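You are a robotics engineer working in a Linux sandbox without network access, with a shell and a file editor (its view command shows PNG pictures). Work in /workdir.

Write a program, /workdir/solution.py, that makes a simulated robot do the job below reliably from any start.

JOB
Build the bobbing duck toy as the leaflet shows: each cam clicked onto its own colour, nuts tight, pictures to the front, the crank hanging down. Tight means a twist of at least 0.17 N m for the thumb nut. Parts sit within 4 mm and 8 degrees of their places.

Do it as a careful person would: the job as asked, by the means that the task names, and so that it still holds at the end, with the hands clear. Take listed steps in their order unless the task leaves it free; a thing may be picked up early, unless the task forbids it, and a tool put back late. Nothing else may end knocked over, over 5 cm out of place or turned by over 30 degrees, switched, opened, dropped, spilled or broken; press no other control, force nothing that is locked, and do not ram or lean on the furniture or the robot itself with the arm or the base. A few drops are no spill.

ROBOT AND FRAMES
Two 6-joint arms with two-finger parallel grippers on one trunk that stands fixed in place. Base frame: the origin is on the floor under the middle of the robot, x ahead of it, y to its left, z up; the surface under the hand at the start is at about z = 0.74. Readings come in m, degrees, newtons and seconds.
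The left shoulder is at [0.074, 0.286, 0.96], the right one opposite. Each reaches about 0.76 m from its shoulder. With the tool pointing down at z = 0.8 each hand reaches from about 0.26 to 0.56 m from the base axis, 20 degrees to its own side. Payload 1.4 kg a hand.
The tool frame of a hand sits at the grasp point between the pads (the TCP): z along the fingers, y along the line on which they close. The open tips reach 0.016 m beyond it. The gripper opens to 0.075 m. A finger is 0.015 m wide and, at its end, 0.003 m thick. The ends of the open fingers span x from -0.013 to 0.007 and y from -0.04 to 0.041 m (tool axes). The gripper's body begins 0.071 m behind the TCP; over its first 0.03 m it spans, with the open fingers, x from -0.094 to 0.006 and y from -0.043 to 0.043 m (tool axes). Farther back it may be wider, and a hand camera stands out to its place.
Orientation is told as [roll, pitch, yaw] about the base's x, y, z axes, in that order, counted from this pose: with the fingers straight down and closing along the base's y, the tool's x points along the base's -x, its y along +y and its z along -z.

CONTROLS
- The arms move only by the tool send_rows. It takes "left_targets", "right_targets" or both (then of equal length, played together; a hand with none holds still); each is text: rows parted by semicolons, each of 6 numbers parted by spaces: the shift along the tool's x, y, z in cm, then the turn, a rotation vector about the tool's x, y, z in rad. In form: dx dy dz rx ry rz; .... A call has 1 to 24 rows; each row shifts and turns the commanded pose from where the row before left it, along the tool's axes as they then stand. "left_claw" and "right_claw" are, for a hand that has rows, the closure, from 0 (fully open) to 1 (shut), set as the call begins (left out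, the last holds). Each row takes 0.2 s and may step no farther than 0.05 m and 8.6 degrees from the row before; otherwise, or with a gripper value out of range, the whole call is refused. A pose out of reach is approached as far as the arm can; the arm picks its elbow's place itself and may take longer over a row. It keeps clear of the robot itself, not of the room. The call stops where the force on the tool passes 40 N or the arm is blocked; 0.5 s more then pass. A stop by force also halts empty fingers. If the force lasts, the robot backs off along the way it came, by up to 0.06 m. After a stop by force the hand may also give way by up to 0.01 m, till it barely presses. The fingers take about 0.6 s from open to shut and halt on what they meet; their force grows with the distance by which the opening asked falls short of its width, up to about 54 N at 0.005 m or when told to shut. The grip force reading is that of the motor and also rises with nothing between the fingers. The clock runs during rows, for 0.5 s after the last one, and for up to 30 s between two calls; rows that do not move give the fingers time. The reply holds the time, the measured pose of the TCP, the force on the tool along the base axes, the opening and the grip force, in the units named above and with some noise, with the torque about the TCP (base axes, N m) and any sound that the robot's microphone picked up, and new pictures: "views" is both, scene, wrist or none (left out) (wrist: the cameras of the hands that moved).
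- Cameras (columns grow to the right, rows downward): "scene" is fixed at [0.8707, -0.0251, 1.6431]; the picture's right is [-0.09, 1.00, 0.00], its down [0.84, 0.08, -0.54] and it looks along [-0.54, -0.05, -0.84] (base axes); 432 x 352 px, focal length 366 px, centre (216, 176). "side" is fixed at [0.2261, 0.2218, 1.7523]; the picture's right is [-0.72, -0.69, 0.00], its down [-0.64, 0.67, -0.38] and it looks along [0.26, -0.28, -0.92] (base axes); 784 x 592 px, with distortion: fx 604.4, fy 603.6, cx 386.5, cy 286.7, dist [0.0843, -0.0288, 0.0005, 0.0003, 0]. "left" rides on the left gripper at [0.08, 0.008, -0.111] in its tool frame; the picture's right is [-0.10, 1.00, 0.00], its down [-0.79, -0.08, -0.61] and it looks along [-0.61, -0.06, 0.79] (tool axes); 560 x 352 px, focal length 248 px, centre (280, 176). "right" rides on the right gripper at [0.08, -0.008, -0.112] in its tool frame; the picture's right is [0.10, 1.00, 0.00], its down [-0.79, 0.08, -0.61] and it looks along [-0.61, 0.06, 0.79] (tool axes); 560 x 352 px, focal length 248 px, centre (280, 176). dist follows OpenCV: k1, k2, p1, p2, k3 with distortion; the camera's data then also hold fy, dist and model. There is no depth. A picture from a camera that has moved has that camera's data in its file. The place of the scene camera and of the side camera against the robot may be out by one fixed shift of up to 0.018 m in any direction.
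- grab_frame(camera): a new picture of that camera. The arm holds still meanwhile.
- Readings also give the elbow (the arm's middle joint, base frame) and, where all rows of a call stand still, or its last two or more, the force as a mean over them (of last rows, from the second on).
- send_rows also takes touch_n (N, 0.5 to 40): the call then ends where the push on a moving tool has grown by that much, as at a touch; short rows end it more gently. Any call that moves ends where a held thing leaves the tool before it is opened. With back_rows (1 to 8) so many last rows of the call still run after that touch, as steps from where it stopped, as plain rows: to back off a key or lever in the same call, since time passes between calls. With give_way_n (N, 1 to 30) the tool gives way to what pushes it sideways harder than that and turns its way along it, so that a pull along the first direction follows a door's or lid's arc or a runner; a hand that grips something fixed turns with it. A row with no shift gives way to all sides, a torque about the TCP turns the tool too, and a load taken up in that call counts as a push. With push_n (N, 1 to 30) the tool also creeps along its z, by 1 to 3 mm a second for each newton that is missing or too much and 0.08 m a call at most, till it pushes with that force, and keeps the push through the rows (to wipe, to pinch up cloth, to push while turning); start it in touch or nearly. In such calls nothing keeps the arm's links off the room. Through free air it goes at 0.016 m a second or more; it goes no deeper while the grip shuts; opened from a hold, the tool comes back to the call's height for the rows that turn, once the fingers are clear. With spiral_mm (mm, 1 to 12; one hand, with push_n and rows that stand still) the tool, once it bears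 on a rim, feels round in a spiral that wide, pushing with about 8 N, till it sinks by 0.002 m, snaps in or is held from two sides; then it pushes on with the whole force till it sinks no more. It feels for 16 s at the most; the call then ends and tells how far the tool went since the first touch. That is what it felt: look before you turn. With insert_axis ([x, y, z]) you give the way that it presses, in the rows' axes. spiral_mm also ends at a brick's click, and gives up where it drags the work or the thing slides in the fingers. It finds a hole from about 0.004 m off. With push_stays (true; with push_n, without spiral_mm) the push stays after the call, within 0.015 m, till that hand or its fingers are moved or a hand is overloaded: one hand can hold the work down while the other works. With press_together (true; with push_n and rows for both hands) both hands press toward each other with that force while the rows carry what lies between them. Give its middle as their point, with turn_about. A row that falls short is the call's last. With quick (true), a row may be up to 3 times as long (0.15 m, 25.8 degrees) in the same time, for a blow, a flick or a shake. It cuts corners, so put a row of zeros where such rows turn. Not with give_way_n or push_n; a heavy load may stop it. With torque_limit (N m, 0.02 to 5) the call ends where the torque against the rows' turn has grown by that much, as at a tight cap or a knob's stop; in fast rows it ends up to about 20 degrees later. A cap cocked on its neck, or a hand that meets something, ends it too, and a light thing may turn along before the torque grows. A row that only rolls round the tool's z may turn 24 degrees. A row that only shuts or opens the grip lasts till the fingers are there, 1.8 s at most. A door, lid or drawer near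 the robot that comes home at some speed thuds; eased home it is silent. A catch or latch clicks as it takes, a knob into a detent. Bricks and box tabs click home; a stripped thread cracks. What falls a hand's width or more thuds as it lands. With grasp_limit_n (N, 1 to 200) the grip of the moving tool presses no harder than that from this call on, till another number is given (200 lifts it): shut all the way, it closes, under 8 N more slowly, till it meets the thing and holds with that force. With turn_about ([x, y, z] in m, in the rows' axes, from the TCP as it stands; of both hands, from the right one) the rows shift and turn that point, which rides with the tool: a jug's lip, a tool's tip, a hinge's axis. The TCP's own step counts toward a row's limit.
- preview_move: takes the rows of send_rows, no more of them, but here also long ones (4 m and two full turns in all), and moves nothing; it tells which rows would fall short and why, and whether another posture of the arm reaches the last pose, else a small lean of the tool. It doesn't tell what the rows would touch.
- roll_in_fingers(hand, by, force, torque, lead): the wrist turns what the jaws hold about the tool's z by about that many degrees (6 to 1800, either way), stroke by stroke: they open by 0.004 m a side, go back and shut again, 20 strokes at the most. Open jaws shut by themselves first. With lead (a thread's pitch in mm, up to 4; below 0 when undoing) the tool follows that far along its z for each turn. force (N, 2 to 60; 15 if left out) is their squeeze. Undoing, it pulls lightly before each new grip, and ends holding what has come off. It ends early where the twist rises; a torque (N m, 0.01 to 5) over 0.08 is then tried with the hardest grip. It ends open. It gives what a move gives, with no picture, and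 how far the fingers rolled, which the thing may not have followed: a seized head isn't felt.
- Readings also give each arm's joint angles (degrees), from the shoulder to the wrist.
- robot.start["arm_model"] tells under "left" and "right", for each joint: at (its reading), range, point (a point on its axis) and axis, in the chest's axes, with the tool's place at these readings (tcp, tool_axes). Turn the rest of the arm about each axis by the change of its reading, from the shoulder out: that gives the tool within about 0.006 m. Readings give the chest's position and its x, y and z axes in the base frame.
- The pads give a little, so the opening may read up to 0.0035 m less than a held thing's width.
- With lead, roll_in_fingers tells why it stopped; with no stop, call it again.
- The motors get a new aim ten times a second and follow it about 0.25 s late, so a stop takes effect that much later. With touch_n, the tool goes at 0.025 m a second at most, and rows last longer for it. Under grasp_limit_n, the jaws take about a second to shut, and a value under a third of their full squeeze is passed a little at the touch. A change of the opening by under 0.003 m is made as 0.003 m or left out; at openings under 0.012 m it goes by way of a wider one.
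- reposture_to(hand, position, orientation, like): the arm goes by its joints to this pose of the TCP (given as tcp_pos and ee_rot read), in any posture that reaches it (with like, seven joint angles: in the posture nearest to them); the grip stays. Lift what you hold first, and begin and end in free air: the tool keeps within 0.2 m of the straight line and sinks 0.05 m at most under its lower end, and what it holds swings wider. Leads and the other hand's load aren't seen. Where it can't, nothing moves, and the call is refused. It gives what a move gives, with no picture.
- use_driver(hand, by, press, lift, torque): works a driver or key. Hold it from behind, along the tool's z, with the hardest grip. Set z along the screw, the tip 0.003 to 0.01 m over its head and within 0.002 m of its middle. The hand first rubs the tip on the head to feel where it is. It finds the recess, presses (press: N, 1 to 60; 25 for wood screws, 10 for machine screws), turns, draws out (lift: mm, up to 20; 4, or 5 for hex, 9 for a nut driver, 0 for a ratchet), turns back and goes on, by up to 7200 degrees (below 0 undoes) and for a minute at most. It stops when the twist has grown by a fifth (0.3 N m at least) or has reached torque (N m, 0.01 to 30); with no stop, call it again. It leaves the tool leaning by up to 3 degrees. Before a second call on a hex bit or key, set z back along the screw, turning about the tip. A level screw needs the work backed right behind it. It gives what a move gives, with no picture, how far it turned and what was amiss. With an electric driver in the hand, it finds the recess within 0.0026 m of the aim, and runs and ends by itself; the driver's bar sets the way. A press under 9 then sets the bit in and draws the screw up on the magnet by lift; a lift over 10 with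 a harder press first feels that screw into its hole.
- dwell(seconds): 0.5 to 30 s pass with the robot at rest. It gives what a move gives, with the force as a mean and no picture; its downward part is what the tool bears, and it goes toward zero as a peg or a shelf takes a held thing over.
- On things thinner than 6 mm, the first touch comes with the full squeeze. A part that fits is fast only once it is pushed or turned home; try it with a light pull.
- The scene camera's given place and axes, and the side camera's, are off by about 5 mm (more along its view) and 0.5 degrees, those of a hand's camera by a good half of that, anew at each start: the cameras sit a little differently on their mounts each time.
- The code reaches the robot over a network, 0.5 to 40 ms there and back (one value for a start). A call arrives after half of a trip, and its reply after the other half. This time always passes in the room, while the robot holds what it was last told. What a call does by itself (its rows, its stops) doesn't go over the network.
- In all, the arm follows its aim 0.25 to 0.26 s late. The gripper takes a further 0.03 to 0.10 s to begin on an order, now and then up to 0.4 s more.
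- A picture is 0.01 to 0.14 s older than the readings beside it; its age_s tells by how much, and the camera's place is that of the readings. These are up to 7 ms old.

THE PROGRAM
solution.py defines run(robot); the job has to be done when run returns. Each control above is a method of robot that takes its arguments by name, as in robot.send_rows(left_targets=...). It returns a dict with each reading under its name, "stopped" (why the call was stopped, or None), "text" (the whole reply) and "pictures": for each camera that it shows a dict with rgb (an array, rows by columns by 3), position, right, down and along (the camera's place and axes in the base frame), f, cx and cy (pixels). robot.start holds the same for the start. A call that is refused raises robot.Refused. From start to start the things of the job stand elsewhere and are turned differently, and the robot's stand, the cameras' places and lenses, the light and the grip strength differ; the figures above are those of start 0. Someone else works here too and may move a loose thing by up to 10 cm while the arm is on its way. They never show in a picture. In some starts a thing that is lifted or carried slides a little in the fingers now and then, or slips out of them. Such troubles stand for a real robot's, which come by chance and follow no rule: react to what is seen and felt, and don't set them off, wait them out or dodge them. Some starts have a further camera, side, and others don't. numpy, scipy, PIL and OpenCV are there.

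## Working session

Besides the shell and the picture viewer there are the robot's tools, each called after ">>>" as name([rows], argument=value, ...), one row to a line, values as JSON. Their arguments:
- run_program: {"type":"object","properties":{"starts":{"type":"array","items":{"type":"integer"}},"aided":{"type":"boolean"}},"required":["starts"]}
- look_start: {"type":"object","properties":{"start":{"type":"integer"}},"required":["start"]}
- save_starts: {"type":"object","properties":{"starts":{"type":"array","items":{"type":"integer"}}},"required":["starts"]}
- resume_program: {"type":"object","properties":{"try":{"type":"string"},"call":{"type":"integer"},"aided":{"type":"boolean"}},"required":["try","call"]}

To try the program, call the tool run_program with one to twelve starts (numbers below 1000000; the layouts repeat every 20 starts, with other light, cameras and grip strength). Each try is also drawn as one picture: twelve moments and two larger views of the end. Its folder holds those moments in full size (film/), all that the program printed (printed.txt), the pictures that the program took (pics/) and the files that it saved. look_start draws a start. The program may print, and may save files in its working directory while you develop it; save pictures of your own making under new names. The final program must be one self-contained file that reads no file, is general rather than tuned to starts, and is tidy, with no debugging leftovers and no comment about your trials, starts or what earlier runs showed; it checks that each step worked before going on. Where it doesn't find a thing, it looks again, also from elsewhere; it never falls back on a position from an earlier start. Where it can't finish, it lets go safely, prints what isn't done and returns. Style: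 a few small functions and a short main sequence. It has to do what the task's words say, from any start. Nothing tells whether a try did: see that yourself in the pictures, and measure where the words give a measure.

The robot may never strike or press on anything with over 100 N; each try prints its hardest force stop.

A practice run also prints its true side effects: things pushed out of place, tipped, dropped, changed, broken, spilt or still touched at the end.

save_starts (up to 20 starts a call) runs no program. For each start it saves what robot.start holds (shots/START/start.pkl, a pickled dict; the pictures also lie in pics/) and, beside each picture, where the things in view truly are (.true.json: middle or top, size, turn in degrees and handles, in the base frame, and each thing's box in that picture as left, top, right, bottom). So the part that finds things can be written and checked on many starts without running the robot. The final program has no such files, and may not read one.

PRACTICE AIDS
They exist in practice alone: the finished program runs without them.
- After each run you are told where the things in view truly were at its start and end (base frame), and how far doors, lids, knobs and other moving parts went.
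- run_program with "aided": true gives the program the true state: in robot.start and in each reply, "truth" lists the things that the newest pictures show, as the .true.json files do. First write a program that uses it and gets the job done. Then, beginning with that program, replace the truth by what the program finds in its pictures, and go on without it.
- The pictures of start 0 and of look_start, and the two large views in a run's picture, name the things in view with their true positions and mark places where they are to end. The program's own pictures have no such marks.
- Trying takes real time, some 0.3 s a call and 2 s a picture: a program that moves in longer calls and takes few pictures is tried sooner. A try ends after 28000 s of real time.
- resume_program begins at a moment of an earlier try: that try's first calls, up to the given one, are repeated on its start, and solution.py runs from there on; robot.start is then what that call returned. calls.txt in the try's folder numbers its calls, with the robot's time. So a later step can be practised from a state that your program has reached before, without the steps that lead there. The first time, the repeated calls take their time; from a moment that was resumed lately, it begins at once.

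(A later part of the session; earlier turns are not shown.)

```bash
cd /workdir; cat src/00_head.py src/10_geometry.py src/20_model.py
```

```text
"""Builds the bobbing duck toy.

Lengths are in millimetres and poses are 4 x 4 matrices. The kit frame has its
origin on the mat under the middle of the toy, x away from the robot, y to the
left and z up.
"""
import contextlib
import functools
import itertools

import cv2
import numpy as np
from scipy.linalg import block_diag
from scipy.optimize import lsq_linear
from scipy.spatial import cKDTree
from scipy.spatial.transform import Rotation
# ------------------------------------------------------------------ geometry

X, Y, Z = np.eye(3)
inverse = np.linalg.inv


def pose(position=(0, 0, 0), rotation=np.eye(3)):
    matrix = np.eye(4)
    matrix[:3, :3], matrix[:3, 3] = rotation, position
    return matrix


def turn(axis, degrees):
    return Rotation.from_rotvec(np.multiply(axis, np.radians(degrees))).as_matrix()


def rotvec(rotation):
    return Rotation.from_matrix(rotation[:3, :3]).as_rotvec()


def apply(matrix, points):
    return np.asarray(points, float) @ matrix[:3, :3].T + matrix[:3, 3]


def nudged(matrix, step):
    """The pose after a shift and a turn (six numbers) along its own axes."""
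    return matrix @ pose(step[:3], Rotation.from_rotvec(step[3:]).as_matrix())


def difference(start, end):
    """The six numbers that nudge one pose into another."""
    relative = inverse(start) @ end
    return np.r_[relative[:3, 3], rotvec(relative)]


def shifted(matrix, shift):
    return pose(shift) @ matrix


def rectangle(u, v, width, height):
    return [(u + a * width / 2, v + b * height / 2) for a, b in ((-1, -1), (1, -1), (1, 1), (-1, 1))]


def arc(u, v, radii, first, last, count):
    angles = np.radians(np.linspace(first, last, count))
    return [tuple(point) for point in np.c_[np.cos(angles), np.sin(angles)] * radii + (u, v)]


def circle(u, v, radius, sides=20):
    return arc(u, v, radius, 0, 360, sides + 1)[:-1]


def mirrored(half):
    """An outline from its half with positive first coordinates."""
    return list(half) + [(-u, v) for u, v in half[::-1] if u > 1e-6]


def wound(outline, sense):
    outline = np.array(outline, float)
    u, v = outline.T
    return outline if sense * (u @ np.roll(v, -1) - v @ np.roll(u, -1)) > 0 else outline[::-1]


class Shape:
    """A body made of lofts: corners, flat faces and the edges between them."""

    def __init__(self):
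        self.corners = np.zeros((0, 3))
        self.edges = np.zeros((0, 4), int)
        self.normals = np.zeros((0, 3))
        self.loops, self.paints = [], []

    def add_face(self, loops, normal, paint):
        self.loops.append(loops)
        self.normals = np.vstack([self.normals, normal / np.linalg.norm(normal)])
        self.paints.append(paint)
        return len(self.loops) - 1

    def add_walls(self, rings, caps, paint):
        """Joins rings of as many corners each, from one cap to the other."""
        count = len(rings[0])
        numbers = len(self.corners) + np.arange(count * len(rings)).reshape(-1, count)
        self.corners = np.vstack([self.corners, *rings])
        self.loops[caps[0]].append(numbers[0])
        self.loops[caps[1]].append(numbers[-1])
        below = np.full(count, caps[0])
        for lower, upper in zip(numbers, numbers[1:]):
            loops = np.c_[lower, np.roll(lower, -1), np.roll(upper, -1), upper]
            a, b, c, d = self.corners[loops.T]
            walls = np.array([self.add_face([loop], normal, paint) for loop, normal in zip(loops, np.cross(c - a, d - b))])
            self.edges = np.r_[self.edges, np.c_[loops[:, :2], walls, below], np.c_[loops[:, 1:3], walls, np.roll(walls, -1)]]
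            below = walls
        self.edges = np.r_[self.edges, np.c_[loops[:, 2:], below, np.full(count, caps[1])]]

    def loft(self, axes, sections, paint, holes=(), ends=None):
        """Adds outlines that are drawn in two axes, each at its level along the third."""
        frame = np.eye(3)[["xyz".index(name) for name in axes]]
        caps = [self.add_face([], sign * frame[2], end) for sign, end in zip((-1, 1), ends or (paint, paint))]

        def ring(level, outline, sense):
            return np.c_[wound(outline, sense * np.linalg.det(frame)), np.full(len(outline), level)] @ frame

        self.add_walls([ring(level, outline, 1) for level, outline in sections], caps, paint)
        for hole in holes:
            self.add_walls([ring(sections[end][0], hole, -1) for end in (0, -1)], caps, "hole")
        return self

    def prism(self, axes, outline, low, high, paint, holes=(), ends=None):
        return self.loft(axes, [(low, outline), (high, outline)], paint, holes, ends)

    def box(self, x, y, length_x, length_y, low, high, paint, holes=(), ends=None):
        return self.prism("xyz", rectangle(x, y, length_x, length_y), low, high, paint, holes, ends)

    def cloud(self, spacing):
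        """Points all over the four-cornered faces."""
        points = [self.corners]
        for loop in (loops[0] for loops in self.loops if len(loops[0]) == 4):
            a, b, c, d = self.corners[loop]
            lengths = np.linalg.norm([[b - a, c - d], [d - a, c - b]], axis=2).max(1)
            s, t = (grid.reshape(-1, 1) for grid in np.meshgrid(*(np.linspace(0, 1, int(n / spacing) + 2) for n in lengths)))
            points.append((a + (b - a) * s) * (1 - t) + (d + (c - d) * s) * t)
        points = np.concatenate(points)
        return points[np.unique(np.round(points / spacing * 2), axis=0, return_index=True)[1]]


@functools.lru_cache(maxsize=None)
def cloud_of(shape):
    return shape.cloud(4)
# ----------------------------------------------------------------- the things

MAT_HEIGHT = 749.0
MAT_X, MAT_Y = (-180, 160), (-380, 380)
GRID_LINES = np.array([((x, MAT_Y[0], 0), (x, MAT_Y[1], 0)) for x in range(-170, 160, 20)]
                      + [((MAT_X[0], y, 0), (MAT_X[1], y, 0)) for y in range(-370, 380, 20)], float).swapaxes(0, 1)
STUDS = ((16, 80), (16, -80))
SEATS = {"red": 45, "green": 0, "blue": -45}
CAMS = {"red": ((17.9, 17.9), 6.0, 14.4), "green": ((22.0, 15.9), 0.0, 12.3), "blue": ((18.9, 18.9), -5.0, 15.5)}
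BASE_TOP, AXLE, DECK_BOTTOM, DECK_TOP, STUD_TOP = 18.0, 54.0, 88.0, 104.0, 111.0
RACK_TOP, TAB, ROD_LENGTH, SOCKET = 15.0, 13.0, 78.0, 10.0
QUARTER = pose(rotation=turn(Z, 90))
FINGER_SECTIONS = ((-71, -90, 3, 24.5), (-60, -89, 3, 24.5), (-49.8, -65.2, 2, 23.8), (-40, -51.2, 1.7, 20),
                   (-26, -40.4, 1.4, 14.05), (-10.4, -28.1, 0.8, 7.55), (3, -16.3, 0, 5.2), (16, -4.3, 0, 2.8))
FULL_OPENING, PAD = 75.1, np.array([0.0, 0.0, 9.0])


def finger_shape(side):
    return Shape().loft("xyz", [(z, [(x, side * y) for x, y in ((heel, inner), (6.1, inner), (6.1, outer), (heel, outer))])
                                for z, heel, inner, outer in FINGER_SECTIONS], "finger")


FINGERS = {side: finger_shape(side) for side in (1, -1)}
PALM = Shape().box(-44, 0, 100, 86, -101, -71, "finger").box(-44, 0, 60, 60, -150, -101, "finger")
WRIST = Shape().box(-44, 0, 90, 90, -260, -150, "finger").box(28, 0, 84, 24, -130, -118, "finger")
WRIST.box(89, 0, 38, 48, -140, -101, "finger")


SHELF_FRONT, SHELF_TOP = 160.0, 895.0


def shelf_shape():
    """The robot's own stand, in the base frame."""
    shape = Shape().box(0, 0, 2 * SHELF_FRONT, 1100, 0, SHELF_TOP, "finger")
    for y in (300, -300):
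        shape.prism("xyz", circle(60, y, 65), 895, 1030, "finger")
    return shape


def racks_shape():
    shape = Shape().box(125, 270, 26, 190, 0, RACK_TOP, "wood").box(125, -270, 26, 170, 0, RACK_TOP, "wood")
    for x in (-80, -10, 55):
        shape.box(x, 270, 22, 190, 0, RACK_TOP, "wood")
    fork = np.add(mirrored([(16, 0), (16, 46), (5.4, 46), (5.4, 35)]), (120, 0))
    for y in (115, -85):
        shape.prism("xzy", fork, y - 4.5, y + 4.5, "wood")
    return shape


def base_shape():
    shape = Shape().box(5, 0, 80, 250, 0, BASE_TOP, "wood", [rectangle(0, y, 41, 9.3) for y in (100, -100)])
    slots = [rectangle(-48, y, 4.5, length) for y, length in ((0, 23), (72, 14), (-72, 14))]
    shape.box(-48.5, 0, 27, 250, 0, BASE_TOP, "wood", slots, ("wood", "grass"))
    for stud in STUDS:
        shape.prism("xyz", circle(*stud, 3, 12), BASE_TOP, STUD_TOP, "steel")
    return shape


def cheek_shape():
    half = [(20, -TAB), (20, 0), (29, 0), (29, 70), (8.3, 70), (5.35, 66), (5.35, 31)]
    return Shape().prism("xzy", mirrored(half), -4.5, 4.5, "wood")


def shaft_shape():
    shape = Shape()
    for low, high in ((-94.7, -50.6), (-39.4, -5.6), (5.6, 39.4), (50.6, 94.7)):
        shape.prism("xzy", circle(0, 0, 6.9), low, high, "wood")
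    for colour, y in SEATS.items():
        shape.prism("xzy", rectangle(0, 0, 10, 10), y - 5.6, y + 5.6, colour)
    shape.prism("xzy", circle(0, 0, 5), 94.7, 110, "wood").prism("xzy", circle(0, 0, 5), -110, -94.7, "wood")
    shape.prism("xzy", arc(0, 0, 7.9, 0, 180, 9) + arc(0, -22, 7.9, 180, 360, 9), -117, -110, "wood")
    return shape.prism("xzy", circle(0, -22, 6.7), -141, -117, "red")


def cam_shape(colour):
    radii, middle, foot = CAMS[colour]
    rim = arc(0, middle, radii, -np.degrees(np.arcsin(foot / radii[1])), 90, 12)
    slot = [(5.25, 5.1), (5.25, middle - foot + 2), (6.5, middle - foot)]
    return Shape().prism("xzy", mirrored(slot + rim), -5, 5, colour)


def deck_shape():
    holes = [circle(*stud, 3.65, 12) for stud in STUDS] + [rectangle(0, y, 11, 11) for y in SEATS.values()]
    holes += [rectangle(19, 0, 4.6, 51.2), rectangle(-19, 0, 4.6, 37.3)]
    return Shape().box(0, 0, 58, 224, 0, DECK_TOP - DECK_BOTTOM, "wood", holes, ("wood", "pond"))


def nut_shape():
    return Shape().prism("xyz", circle(0, 0, 12.6, 12), 0, 14, "brass", [circle(0, 0, 3, 12)])


def card_shape(half, tab, paint):
    outline = mirrored([(tab / 2, -TAB), (tab / 2, 0)] + half)
    return Shape().prism("yzx", outline, -2, 2, "card", ends=(paint, "card"))


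def wave_shape(length, height, teeth, tab, paint):
    crest = [(length / 2 * (1 - i / teeth), height - 5 * (i % 2)) for i in range(teeth + 1)]
    return card_shape([(length / 2, 0)] + crest, tab, paint)


def frog_shape():
    half = [(20, 0), (22.8, 3.5), (20.5, 6.5), (15.5, 7.8), (16.6, 13), (15.8, 19), (13, 24)]
    return card_shape(half + arc(8, 27.3, 5.3, -10, 160, 6) + [(0, 28.3)], 22, "leaf")


def bulrush_shape():
    side = [(13, 0), (15, 32), (11.3, 32), (12.6, 41)] + arc(10, 48.5, (3.9, 9), -30, 210, 7) + [(7, 41), (5.7, 32)]
    return card_shape(side + [(2.9, 32), (2.9, 55)] + arc(0, 62.5, (3.9, 9), -20, 90, 4), 13, "leaf")


def rod_shape():
    return Shape().box(0, 0, 10, 10, 0, ROD_LENGTH, "wood")


def duck_shape():
    breast = [(11, 0), (14.5, 3.5), (15.8, 8.5), (14.7, 13), (11.5, 16.5), (14.3, 18.8), (16, 21.4)]
    head = [(20.5, 22), (22.5, 23.6), (20.5, 25.2)] + arc(8.3, 24.4, 8.2, 10, 215, 10)
    back = [(-4, 18.8), (-11, 16.3), (-18.6, 21.7), (-15.3, 6.5), (-13.8, 3), (-11, 0)]
    return Shape().prism("yzx", breast + head + back, -8.5, 8.5, "yellow")


class Body:
    """A thing in the room; its pose is None as long as it has not been found."""

    def __init__(self, name, shape, place=None):
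        self.name, self.shape, self.pose, self.goal = name, shape, place, np.eye(4)


class Part(Body):
    """A part of the toy: what it sits on, its place on the base, how far it slides in, and where it can be held.

    A grip is a point, a closing direction and a width.
    """

    def __init__(self, name, shape, parent, goal, depth, grips, turns=1, rack=None):
        super().__init__(name, shape, rack)
        self.kind = name.split()[-1]
        self.parent, self.goal, self.depth, self.grips, self.rack = parent, pose(goal), depth, grips, rack
        self.symmetries = [pose(rotation=turn(Z, 360 * i / turns)) for i in range(turns)]
        self.mounted = False


def frame_parts(base):
    cheek_grips = [((0, 0, z), X, 58) for z in (58, 45)] + [((x, 0, 58), Y, 9) for x in (17, -17)]
    cheeks = [Part(f"{side} cheek", cheek_shape(), base, (0, 100 * sign, BASE_TOP), TAB, cheek_grips, 2,
                   pose((125, 270 + 50 * sign, RACK_TOP)) @ QUARTER) for side, sign in (("right", -1), ("left", 1))]
    shaft_grips = [((0, y, 0), turn(Y, lean) @ X, 13.8) for lean in (0, -15, 15, -30, -45) for y in (-22, 22)]
    shaft = Part("crank shaft", shaft_shape(), base, (0, 0, AXLE), 39, shaft_grips, 1, pose((120, 15, 40)))
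    cams = []
    for colour, y in SEATS.items():
        radii, middle, foot = CAMS[colour]
        grips = [((0, side, middle), X, 2 * radii[0]) for side in (0, 3, -3)]
        cams.append(Part(f"{colour} cam", cam_shape(colour), shaft, (0, y, AXLE), 7 + foot - middle, grips, 2))
    deck = Part("pond deck", deck_shape(), base, (0, 0, DECK_BOTTOM), STUD_TOP - DECK_BOTTOM, [((0, 0, 10), X, 58)], 1,
                pose((-135, 0, 0)))
    nut_grips = [((0, 0, 10), turn(Z, 15 + 30 * i) @ X, 24.3) for i in range(6)]
    nuts = [Part(f"{side} nut", nut_shape(), base, (*stud, DECK_TOP), STUD_TOP - DECK_TOP, nut_grips, 12)
            for side, stud in zip(("left", "right"), STUDS)]
    return [*cheeks, shaft, *cams, deck, *nuts], deck


def scenery_parts(base, deck):
    waves = [Part(f"{paint} wave", wave_shape(length, height, teeth, tab, paint), deck, (x, 0, DECK_TOP), TAB,
                  [((0, 0, height - 7), X, 4)], 1, pose((rack, 290, RACK_TOP)))
             for paint, x, rack, length, height, teeth, tab in (("teal", -19, -10, 150, 19, 7, 36), ("navy", 19, 55, 112, 30, 5, 50))]
    rods, ducks = [], []
    for (colour, y), rack in zip(SEATS.items(), (-210, -270, -330)):
        foot = AXLE + CAMS[colour][1] + CAMS[colour][0][1]
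        grips = [((0, 0, ROD_LENGTH - 12), axis, 10) for axis in (X, Y)]
        rods.append(Part(f"{colour} cam's rod", rod_shape(), deck, (0, y, foot), DECK_TOP - foot, grips, 4, pose((125, rack, 1))))
        grips = [((0, 0, 12), X, 17), ((4, 0, 9), Y, 31), ((-4, 0, 9), Y, 31)]
        ducks.append(Part(f"{colour} cam's duck", duck_shape(), rods[-1], (0, y, foot + ROD_LENGTH - SOCKET), SOCKET, grips))
    rushes = [Part(f"{side} bulrush", bulrush_shape(), base, (-48, 72 * sign, BASE_TOP), TAB, [((0, 0, 63), X, 4)], 1,
                   pose((-80, 270 + 65 * sign, RACK_TOP))) for side, sign in (("right", -1), ("left", 1))]
    grips = [((0, y, z), X, 4) for y, z in ((0, 24), (8, 28), (-8, 28))]
    frog = Part("card frog", frog_shape(), base, (-48, 0, BASE_TOP), TAB, grips, 1, pose((-80, 270, RACK_TOP)))
    return [*waves, *rods, *ducks, *rushes, frog]


def kit_parts(base):
    """The parts in the order of the leaflet."""
    frame, deck = frame_parts(base)
    return frame + scenery_parts(base, deck)
```

```bash
cd /workdir; cat src/30_vision.py src/31_edges.py src/32_fit.py
```

```text
# -------------------------------------------------------------------- vision

WIDTH, HEIGHT = 560, 352
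NEAR = 12.0
PAINTS = {"mat": (110, 150, 142), "wood": (235, 210, 160), "table": (235, 195, 135),
          "grass": (180, 230, 135), "pond": (165, 220, 238), "hole": (80, 60, 40),
          "steel": (170, 165, 150), "red": (205, 70, 62), "green": (75, 170, 88),
          "blue": (62, 108, 190), "yellow": (240, 182, 50), "brass": (220, 180, 70),
          "teal": (55, 135, 148), "navy": (45, 85, 155), "leaf": (62, 130, 60),
          "card": (190, 192, 182), "finger": (55, 55, 58)}


class Photo:
    """A picture of a hand camera, with the camera's pose in the kit frame."""

    def __init__(self, picture, place):
        self.rgb = picture["rgb"].astype(np.float32)
        self.focal = picture["f"]
        self.centre = np.array([picture["cx"], picture["cy"]]) - 0.5
        self.pose = place

    def pixels(self, local):
        return local[..., :2] / local[..., 2:] * self.focal + self.centre

    def project(self, points):
        return self.pixels(apply(inverse(self.pose), points))

    def rays(self, pixels):
        flat = (np.asarray(pixels, float) - self.centre) / self.focal
        return np.concatenate([flat, np.ones_like(flat[..., :1])], axis=-1)

    def on_level(self, pixels, height):
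        """Where the rays through the pixels meet a level plane."""
        rays = self.rays(pixels) @ self.pose[:3, :3].T
        return self.pose[:3, 3] + rays * (height - self.pose[2, 3]) / rays[..., 2:]

    def colours(self, pixels):
        return cv2.remap(self.rgb, pixels.astype(np.float32), None, cv2.INTER_LINEAR,
                         borderMode=cv2.BORDER_REPLICATE)


def clipped(loop):
    """The part of a loop that lies in front of the camera."""
    if loop[:, 2].min() >= NEAR:
        return loop
    kept = []
    for a, b in zip(loop, np.roll(loop, -1, axis=0)):
        if a[2] >= NEAR:
            kept.append(a)
        if (a[2] >= NEAR) != (b[2] >= NEAR):
            kept.append(a + (b - a) * (NEAR - a[2]) / (b[2] - a[2]))
    return np.array(kept).reshape(-1, 3)


class Drawing:
    """What a photo should show: the face and the body at every pixel."""

    def __init__(self, photo, bodies):
        self.photo = photo
        self.nearness = np.zeros((HEIGHT, WIDTH), np.float32)
        self.face = np.zeros((HEIGHT, WIDTH), np.int32)
        planes, colours, names, paints = [np.zeros(3)], [PAINTS["table"]], [""], ["table"]
        for body in bodies:
            shape, local = body.shape, inverse(photo.pose) @ body.pose
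            corners, normals = apply(local, shape.corners), shape.normals @ local[:3, :3].T
            offsets = (normals * corners[[loops[0][0] for loops in shape.loops]]).sum(1)
            light = 0.62 + 0.38 * (shape.normals @ body.pose[2, :3]).clip(-0.3, 1)
            for i in np.flatnonzero(offsets < -1e-3):
                plane = normals[i] / offsets[i]
                if self.fill([clipped(corners[loop]) for loop in shape.loops[i]], plane, len(planes)):
                    planes.append(plane)
                    colours.append(np.multiply(PAINTS[shape.paints[i]], light[i]))
                    names.append(body.name)
                    paints.append(shape.paints[i])
        self.planes, self.colours = np.array(planes), np.array(colours, float)
        self.names, self.paints = np.array(names), np.array(paints)

    def fill(self, loops, plane, number):
        loops = [self.photo.pixels(loop) for loop in loops if len(loop) > 2]
        if not loops:
            return False
        left, top = np.maximum(np.floor(loops[0].min(0)), 0).astype(int)
        right, bottom = np.minimum(np.ceil(loops[0].max(0)) + 1, (WIDTH, HEIGHT)).astype(int)
        if right <= left or bottom <= top:
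            return False
        inside = np.zeros((bottom - top, right - left), np.uint8)
        cv2.fillPoly(inside, [np.round((loop - (left, top)) * 16).astype(np.int32) for loop in loops], 1, shift=4)
        u = (np.arange(left, right) - self.photo.centre[0]) / self.photo.focal
        v = (np.arange(top, bottom) - self.photo.centre[1]) / self.photo.focal
        nearness = np.minimum(plane[0] * u + (plane[1] * v + plane[2])[:, None], 1 / NEAR)
        window = np.s_[top:bottom, left:right]
        nearer = (inside > 0) & (nearness > self.nearness[window])
        self.nearness[window][nearer] = nearness[nearer]
        self.face[window][nearer] = number
        return True

    def face_at(self, pixels):
        u, v = np.moveaxis(np.round(pixels).astype(int), -1, 0)
        return self.face[v.clip(0, HEIGHT - 1), u.clip(0, WIDTH - 1)]

    def mask(self, *names):
        return np.isin(self.names, names)[self.face]
class Edges:
    """Points on the visible edges of a body, and how well the photo fits beside each."""

    STEP = 0.5

    def __init__(self, drawing, body, reach, spacing=4.0):
        self.photo, self.body = drawing.photo, body
        found = [outline_points(drawing, body, spacing)]
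        found += [grid_points(drawing, 2 * spacing)] if body.name == "mat" and reach <= 6 else []
        self.points, self.across, self.contrast = (np.concatenate(column) for column in zip(*found))
        self.pixels = self.photo.project(self.points)
        self.offsets = np.arange(-reach, reach + self.STEP / 2, self.STEP)
        self.response = self.responses() if len(self.points) else np.zeros((0, len(self.offsets)))

    def responses(self):
        """The strength of the expected step, or of a grid line, at each offset across an edge."""
        offsets = np.arange(-3, len(self.offsets) + 3) * self.STEP + self.offsets[0]
        spots = self.pixels[:, None] + offsets[:, None] * self.across[:, None]
        along = (self.across @ [[0, 1], [-1, 0]])[:, None]
        profile = np.mean([self.photo.colours(spots + k * along) for k in (-2, -1, 0, 1, 2)], axis=0)
        size = np.linalg.norm(self.contrast, axis=1)
        slope = (profile[:, 5:-1] + profile[:, 4:-2] - profile[:, 2:-4] - profile[:, 1:-5]) / 3
        signed = np.einsum("nlc,nc->nl", slope, self.contrast / np.maximum(size, 1e-9)[:, None])
        step = np.maximum(signed * (size[:, None] > 45), 0.5 * np.linalg.norm(slope, axis=2))
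        grey = profile.mean(2)
        line = 1.5 * (2 * grey[:, 3:-3] - grey[:, :-6] - grey[:, 6:]) * (np.abs(grey[:, :-6] - grey[:, 6:]) < 10)
        return np.maximum(np.where(size[:, None] > 0, step, line), 0)

    def peaks(self, count=3):
        """The best few offsets for each point, and how much each is to be believed."""
        before, middle, after = self.response[:, :-2], self.response[:, 1:-1], self.response[:, 2:]
        height = np.where((middle > before) & (middle >= after), middle, 0)
        best = np.argsort(-height, axis=1)[:, :count]
        before, middle, after, height = (np.take_along_axis(a, best, 1) for a in (before, middle, after, height))
        fraction = 0.5 * (before - after) / np.minimum(before - 2 * middle + after, -1e-6)
        belief = height ** 2 / (height ** 2 + 10 ** 2) * (height / np.maximum(height[:, :1], 1e-6)) ** 0.5
        return self.offsets[best + 1] + self.STEP * fraction.clip(-1, 1), belief

    def found(self):
        """Which of the points lie on an edge in the photo."""
        offsets, belief = self.peaks()
        return ((np.abs(offsets) < 1.2) & (belief > 0.2)).any(1)

    def slopes(self, pivot):
        """How far each point moves across its edge for a nudge of the pivot."""
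        local = apply(inverse(self.photo.pose), self.points)
        pull = np.c_[self.across, -(self.across * local[:, :2]).sum(1) / local[:, 2]]
        pull = (pull * self.photo.focal / local[:, 2:]) @ self.photo.pose[:3, :3].T @ pivot[:3, :3]
        return np.c_[pull, np.cross(apply(inverse(pivot), self.points), pull)]


def spaced_points(photo, starts, ends, spacing):
    """Points along segments, evenly spaced in the photo, with the direction across them."""
    to_camera = inverse(photo.pose)
    a, b = apply(to_camera, starts), apply(to_camera, ends)
    low, high = np.zeros(len(a)), np.ones(len(a))
    side, rise = (np.array([WIDTH, HEIGHT]) / 2 - 4) / photo.focal
    for plane, least in (((1, 0, side), 0), ((-1, 0, side), 0), ((0, 1, rise), 0), ((0, -1, rise), 0), (Z, 2 * NEAR)):
        first, second = a @ plane - least, b @ plane - least
        crossing = first / np.where(first == second, 1e-9, first - second)
        low = np.where(first < 0, np.maximum(low, np.where(second < 0, 1, crossing)), low)
        high = np.where(second < 0, np.minimum(high, crossing), high)
    seen = low < high
    a, b = (a + (b - a) * low[:, None])[seen], (a + (b - a) * high[:, None])[seen]
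    span = photo.pixels(b) - photo.pixels(a)
    length = np.linalg.norm(span, axis=1)
    counts = np.where(length > 1.5, np.maximum(np.floor(length / spacing - 0.3), 1), 0).astype(int)
    index = np.repeat(np.arange(len(a)), counts)
    part = ((np.arange(len(index)) - np.repeat(np.cumsum(counts) - counts, counts) + 1) / (counts[index] + 1))[:, None]
    near, far = (1 - part) / a[index, 2:], part / b[index, 2:]
    return (a[index] * near + b[index] * far) / (near + far), (span[index] / length[index, None]) @ [[0, 1], [-1, 0]]


def outline_points(drawing, body, spacing):
    """The visible creases and silhouettes of a body, with the step in colour across them."""
    photo, name, shape, place = drawing.photo, body.name, body.shape, body.pose
    corners, normals = apply(place, shape.corners), shape.normals @ place[:3, :3].T
    start, end, one, other = shape.edges.T
    sight = corners[start] - photo.pose[:3, 3]
    front, back = (sight * normals[one]).sum(1) < 0, (sight * normals[other]).sum(1) < 0
    crease = (normals[one] * normals[other]).sum(1) < 0.8
    drawn = (front != back) | (front & crease)
    local, across = spaced_points(photo, corners[start[drawn]], corners[end[drawn]], spacing)
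    pixels = photo.pixels(local)
    sides = [drawing.face_at(pixels + sign * 1.6 * across) for sign in (-1, 1)]
    gaps = np.array([((drawing.planes[side] * local).sum(1) - 1) * local[:, 2] for side in sides])
    own = np.array([drawing.names[side] == name for side in sides])
    contrast = drawing.colours[sides[1]] - drawing.colours[sides[0]]
    keep = (gaps < np.where(own, 3.0, 0.6)).all(0) & (own & (np.abs(gaps) < 3)).any(0)
    keep &= np.linalg.norm(contrast, axis=1) > 8
    for sign in (-1, 1):
        keep &= (drawing.paints[drawing.face_at(pixels + sign * 4 * across)] != "finger") | name.startswith("finger")
    return apply(photo.pose, local[keep]), across[keep], contrast[keep]


def grid_points(drawing, spacing):
    """The points of the mat's grid lines that lie open and near enough to be seen."""
    photo = drawing.photo
    local, across = spaced_points(photo, *GRID_LINES, spacing)
    pixels = photo.pixels(local)
    points = apply(photo.pose, local)
    keep = np.linalg.norm(photo.on_level(pixels + across, 0) - points, axis=1) < 2.2
    for k in (-5, 0, 5):
        keep &= drawing.paints[drawing.face_at(pixels + k * across)] == "mat"
    return points[keep], across[keep], np.zeros((keep.sum(), 3))


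def covariance(shifts, degrees):
    return np.diag(np.square(np.r_[np.broadcast_to(shifts, 3), np.radians(np.broadcast_to(degrees, 3))]))


def about(pivot, spread):
    """A spread that is given about a pivot, about the origin of the frame that the pivot stands in."""
    lever = np.kron(np.eye(2), pivot[:3, :3])
    lever[:3, 3:] = np.cross(pivot[:3, 3], pivot[:3, :3].T).T
    return lever @ spread @ lever.T


def level(body, spread):
    """A spread that is given in the kit's axes, in those of a body."""
    return about(pose(rotation=body.pose[:3, :3].T), spread)


class Guess:
    """The uncertain pose of a body, with the things that move along with it."""

    def __init__(self, body, spread, riders=()):
        self.body, self.spread, self.movers = body, spread, [body, *riders]
        self.total, self.doubt = np.zeros(6), spread

    def state(self):
        return [mover.pose for mover in self.movers], self.total, self.doubt

    def restore(self, state):
        poses, self.total, self.doubt = state
        for mover, place in zip(self.movers, poses):
            mover.pose = place

    def nudge(self, step):
        change = nudged(self.body.pose, step) @ inverse(self.body.pose)
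        for mover in self.movers:
            mover.pose = change @ mover.pose
        self.total = self.total + step

    def surprise(self):
        """How far the body has been moved, in standard deviations."""
        return np.sqrt(self.total @ inverse(self.spread) @ self.total)

    def sense(self, body, photo):
        """One if a nudge moves the body before the camera, minus one if it moves the camera."""
        return (body in self.movers) - (photo in self.movers)

    def slopes(self, edges):
        return self.sense(edges.body, edges.photo) * edges.slopes(self.body.pose)


def rough_step(sets, guess, share, random, tries=1200):
    """The nudge that brings most edges onto a likely place, searched over a share of the spread."""
    root = np.linalg.cholesky(guess.spread) * share
    slopes = np.concatenate([guess.slopes(edges) for edges in sets]) @ root
    response = np.concatenate([edges.response for edges in sets])
    thinned = np.s_[::max(1, len(slopes) // 300)]
    slopes, merit = slopes[thinned], (response / (response + 20)).astype(np.float32)[thinned]
    rows, middle = np.arange(len(slopes)), merit.shape[1] // 2
    trials = np.r_[np.zeros((1, 6)), random.normal(size=(2 * tries, 6))]
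    scale = inverse(np.linalg.cholesky(slopes.T @ slopes / len(slopes) + np.eye(6) * 4.0))
    for blur in (4.0, 3.0, 2.0, 1.2, 0.8):
        width = 2 * round(blur) + 1
        soft = cv2.blur(cv2.dilate(merit, np.ones((1, width))), (width, 1))
        soft = np.pad(soft - soft.mean(1, keepdims=True), ((0, 0), (1, 1)))
        columns = np.round(trials @ slopes.T / Edges.STEP).astype(int) + middle + 1
        score = soft[rows, columns.clip(0, soft.shape[1] - 1)].mean(1) - 0.003 * (trials ** 2).sum(1)
        best = trials[np.argsort(-score)[:tries // 15]]
        trials = np.r_[best, np.repeat(best, 14, axis=0) + 0.5 * blur * random.normal(size=(14 * len(best), 6)) @ scale]
    return root @ best[0]


def fine_step(sets, guesses, widths):
    """Nudges all the guesses together onto the edges, and notes how sure each of them is then."""
    slopes = np.concatenate([np.hstack([guess.slopes(edges) for guess in guesses]) for edges in sets])
    offsets, belief = (np.concatenate(column) for column in zip(*(edges.peaks() for edges in sets)))
    prior = block_diag(*(inverse(guess.spread) for guess in guesses))
    expected = -np.concatenate([guess.total for guess in guesses])
    step = np.zeros(len(prior))
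    for width in np.repeat(widths, 3):
        share = belief * np.exp(-0.5 * ((offsets - (slopes @ step)[:, None]) / width) ** 2)
        share *= belief / (share.sum(1, keepdims=True) + 0.15) / (2 * width) ** 2
        doubt = inverse((slopes.T * share.sum(1)) @ slopes + prior)
        step = doubt @ (slopes.T @ (share * offsets).sum(1) + prior @ expected)
    for guess, first in zip(guesses, range(0, len(step), 6)):
        guess.nudge(step[first:first + 6])
        guess.doubt = doubt[first:first + 6, first:first + 6]


class View:
    """A photo, and a model of the room that is brought into line with it by the edges of its bodies."""

    def __init__(self, photo, bodies):
        self.photo, self.bodies, self.found = photo, bodies, {}
        self.random = np.random.default_rng(0)
        self.redraw()

    def redraw(self):
        self.drawing = Drawing(self.photo, self.bodies)

    def edges(self, bodies, reach):
        return [Edges(self.drawing, body, reach, 2.5 if isinstance(body, Part) else 4.0) for body in bodies]

    def share(self, *bodies):
        """The share of the bodies' edges that the photo bore out at their last fit; a bad one among them tells."""
        hits, counts = np.array([(self.found[body].sum(), len(self.found[body])) for body in bodies]).T
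        weights = 150 / np.maximum(counts, 150)
        return min(hits @ weights / (counts @ weights + 5), ((hits + 20) / (counts + 20)).min() + 0.15)

    def roughly(self, guess, watched):
        bodies = [body for body in watched if guess.sense(body, self.photo)]
        slopes = np.concatenate([guess.slopes(edges) for edges in self.edges(bodies, 1)])
        if len(slopes) < 12:
            return
        scatter = np.sqrt(np.percentile(((slopes @ guess.spread) * slopes).sum(1), 80))
        for share in (1.0, 0.4, 0.15):
            if scatter * share > 1.2:
                sets = self.edges(bodies, int(np.clip(3 * scatter * share, 7, 40)))
                if sum(len(edges.points) for edges in sets) >= 12:
                    guess.nudge(rough_step(sets, guess, share, self.random))
                    self.redraw()

    def attempt(self, guesses, watched):
        self.redraw()
        for guess in guesses:
            self.roughly(guess, watched)
        for reach, widths in ((5, (1.8, 1.1)), (3, (1.0, 0.6))):
            fine_step(self.edges(watched, reach), guesses, widths)
            self.redraw()
        self.found = self.found | {edges.body: edges.found() for edges in self.edges(watched, 3)}
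        return self.share(*watched)

    def fit(self, guesses, watched, least, tries=1):
        """Keeps the best of some attempts if it bears out enough of the edges; else nothing is changed."""
        before, best = [guess.state() for guess in guesses], None
        for _ in range(tries):
            share = self.attempt(guesses, watched)
            if best is None or share > best[0]:
                best = share, self.found, [guess.state() for guess in guesses]
            if best[0] > least + 0.12:
                break
            for guess, state in zip(guesses, best[2]):
                guess.restore(state)
                guess.nudge(self.random.multivariate_normal(np.zeros(6), 0.5 * guess.spread))
        share, self.found, after = best
        for guess, state in zip(guesses, after if share > least else before):
            guess.restore(state)
        self.redraw()
        return share > least
```

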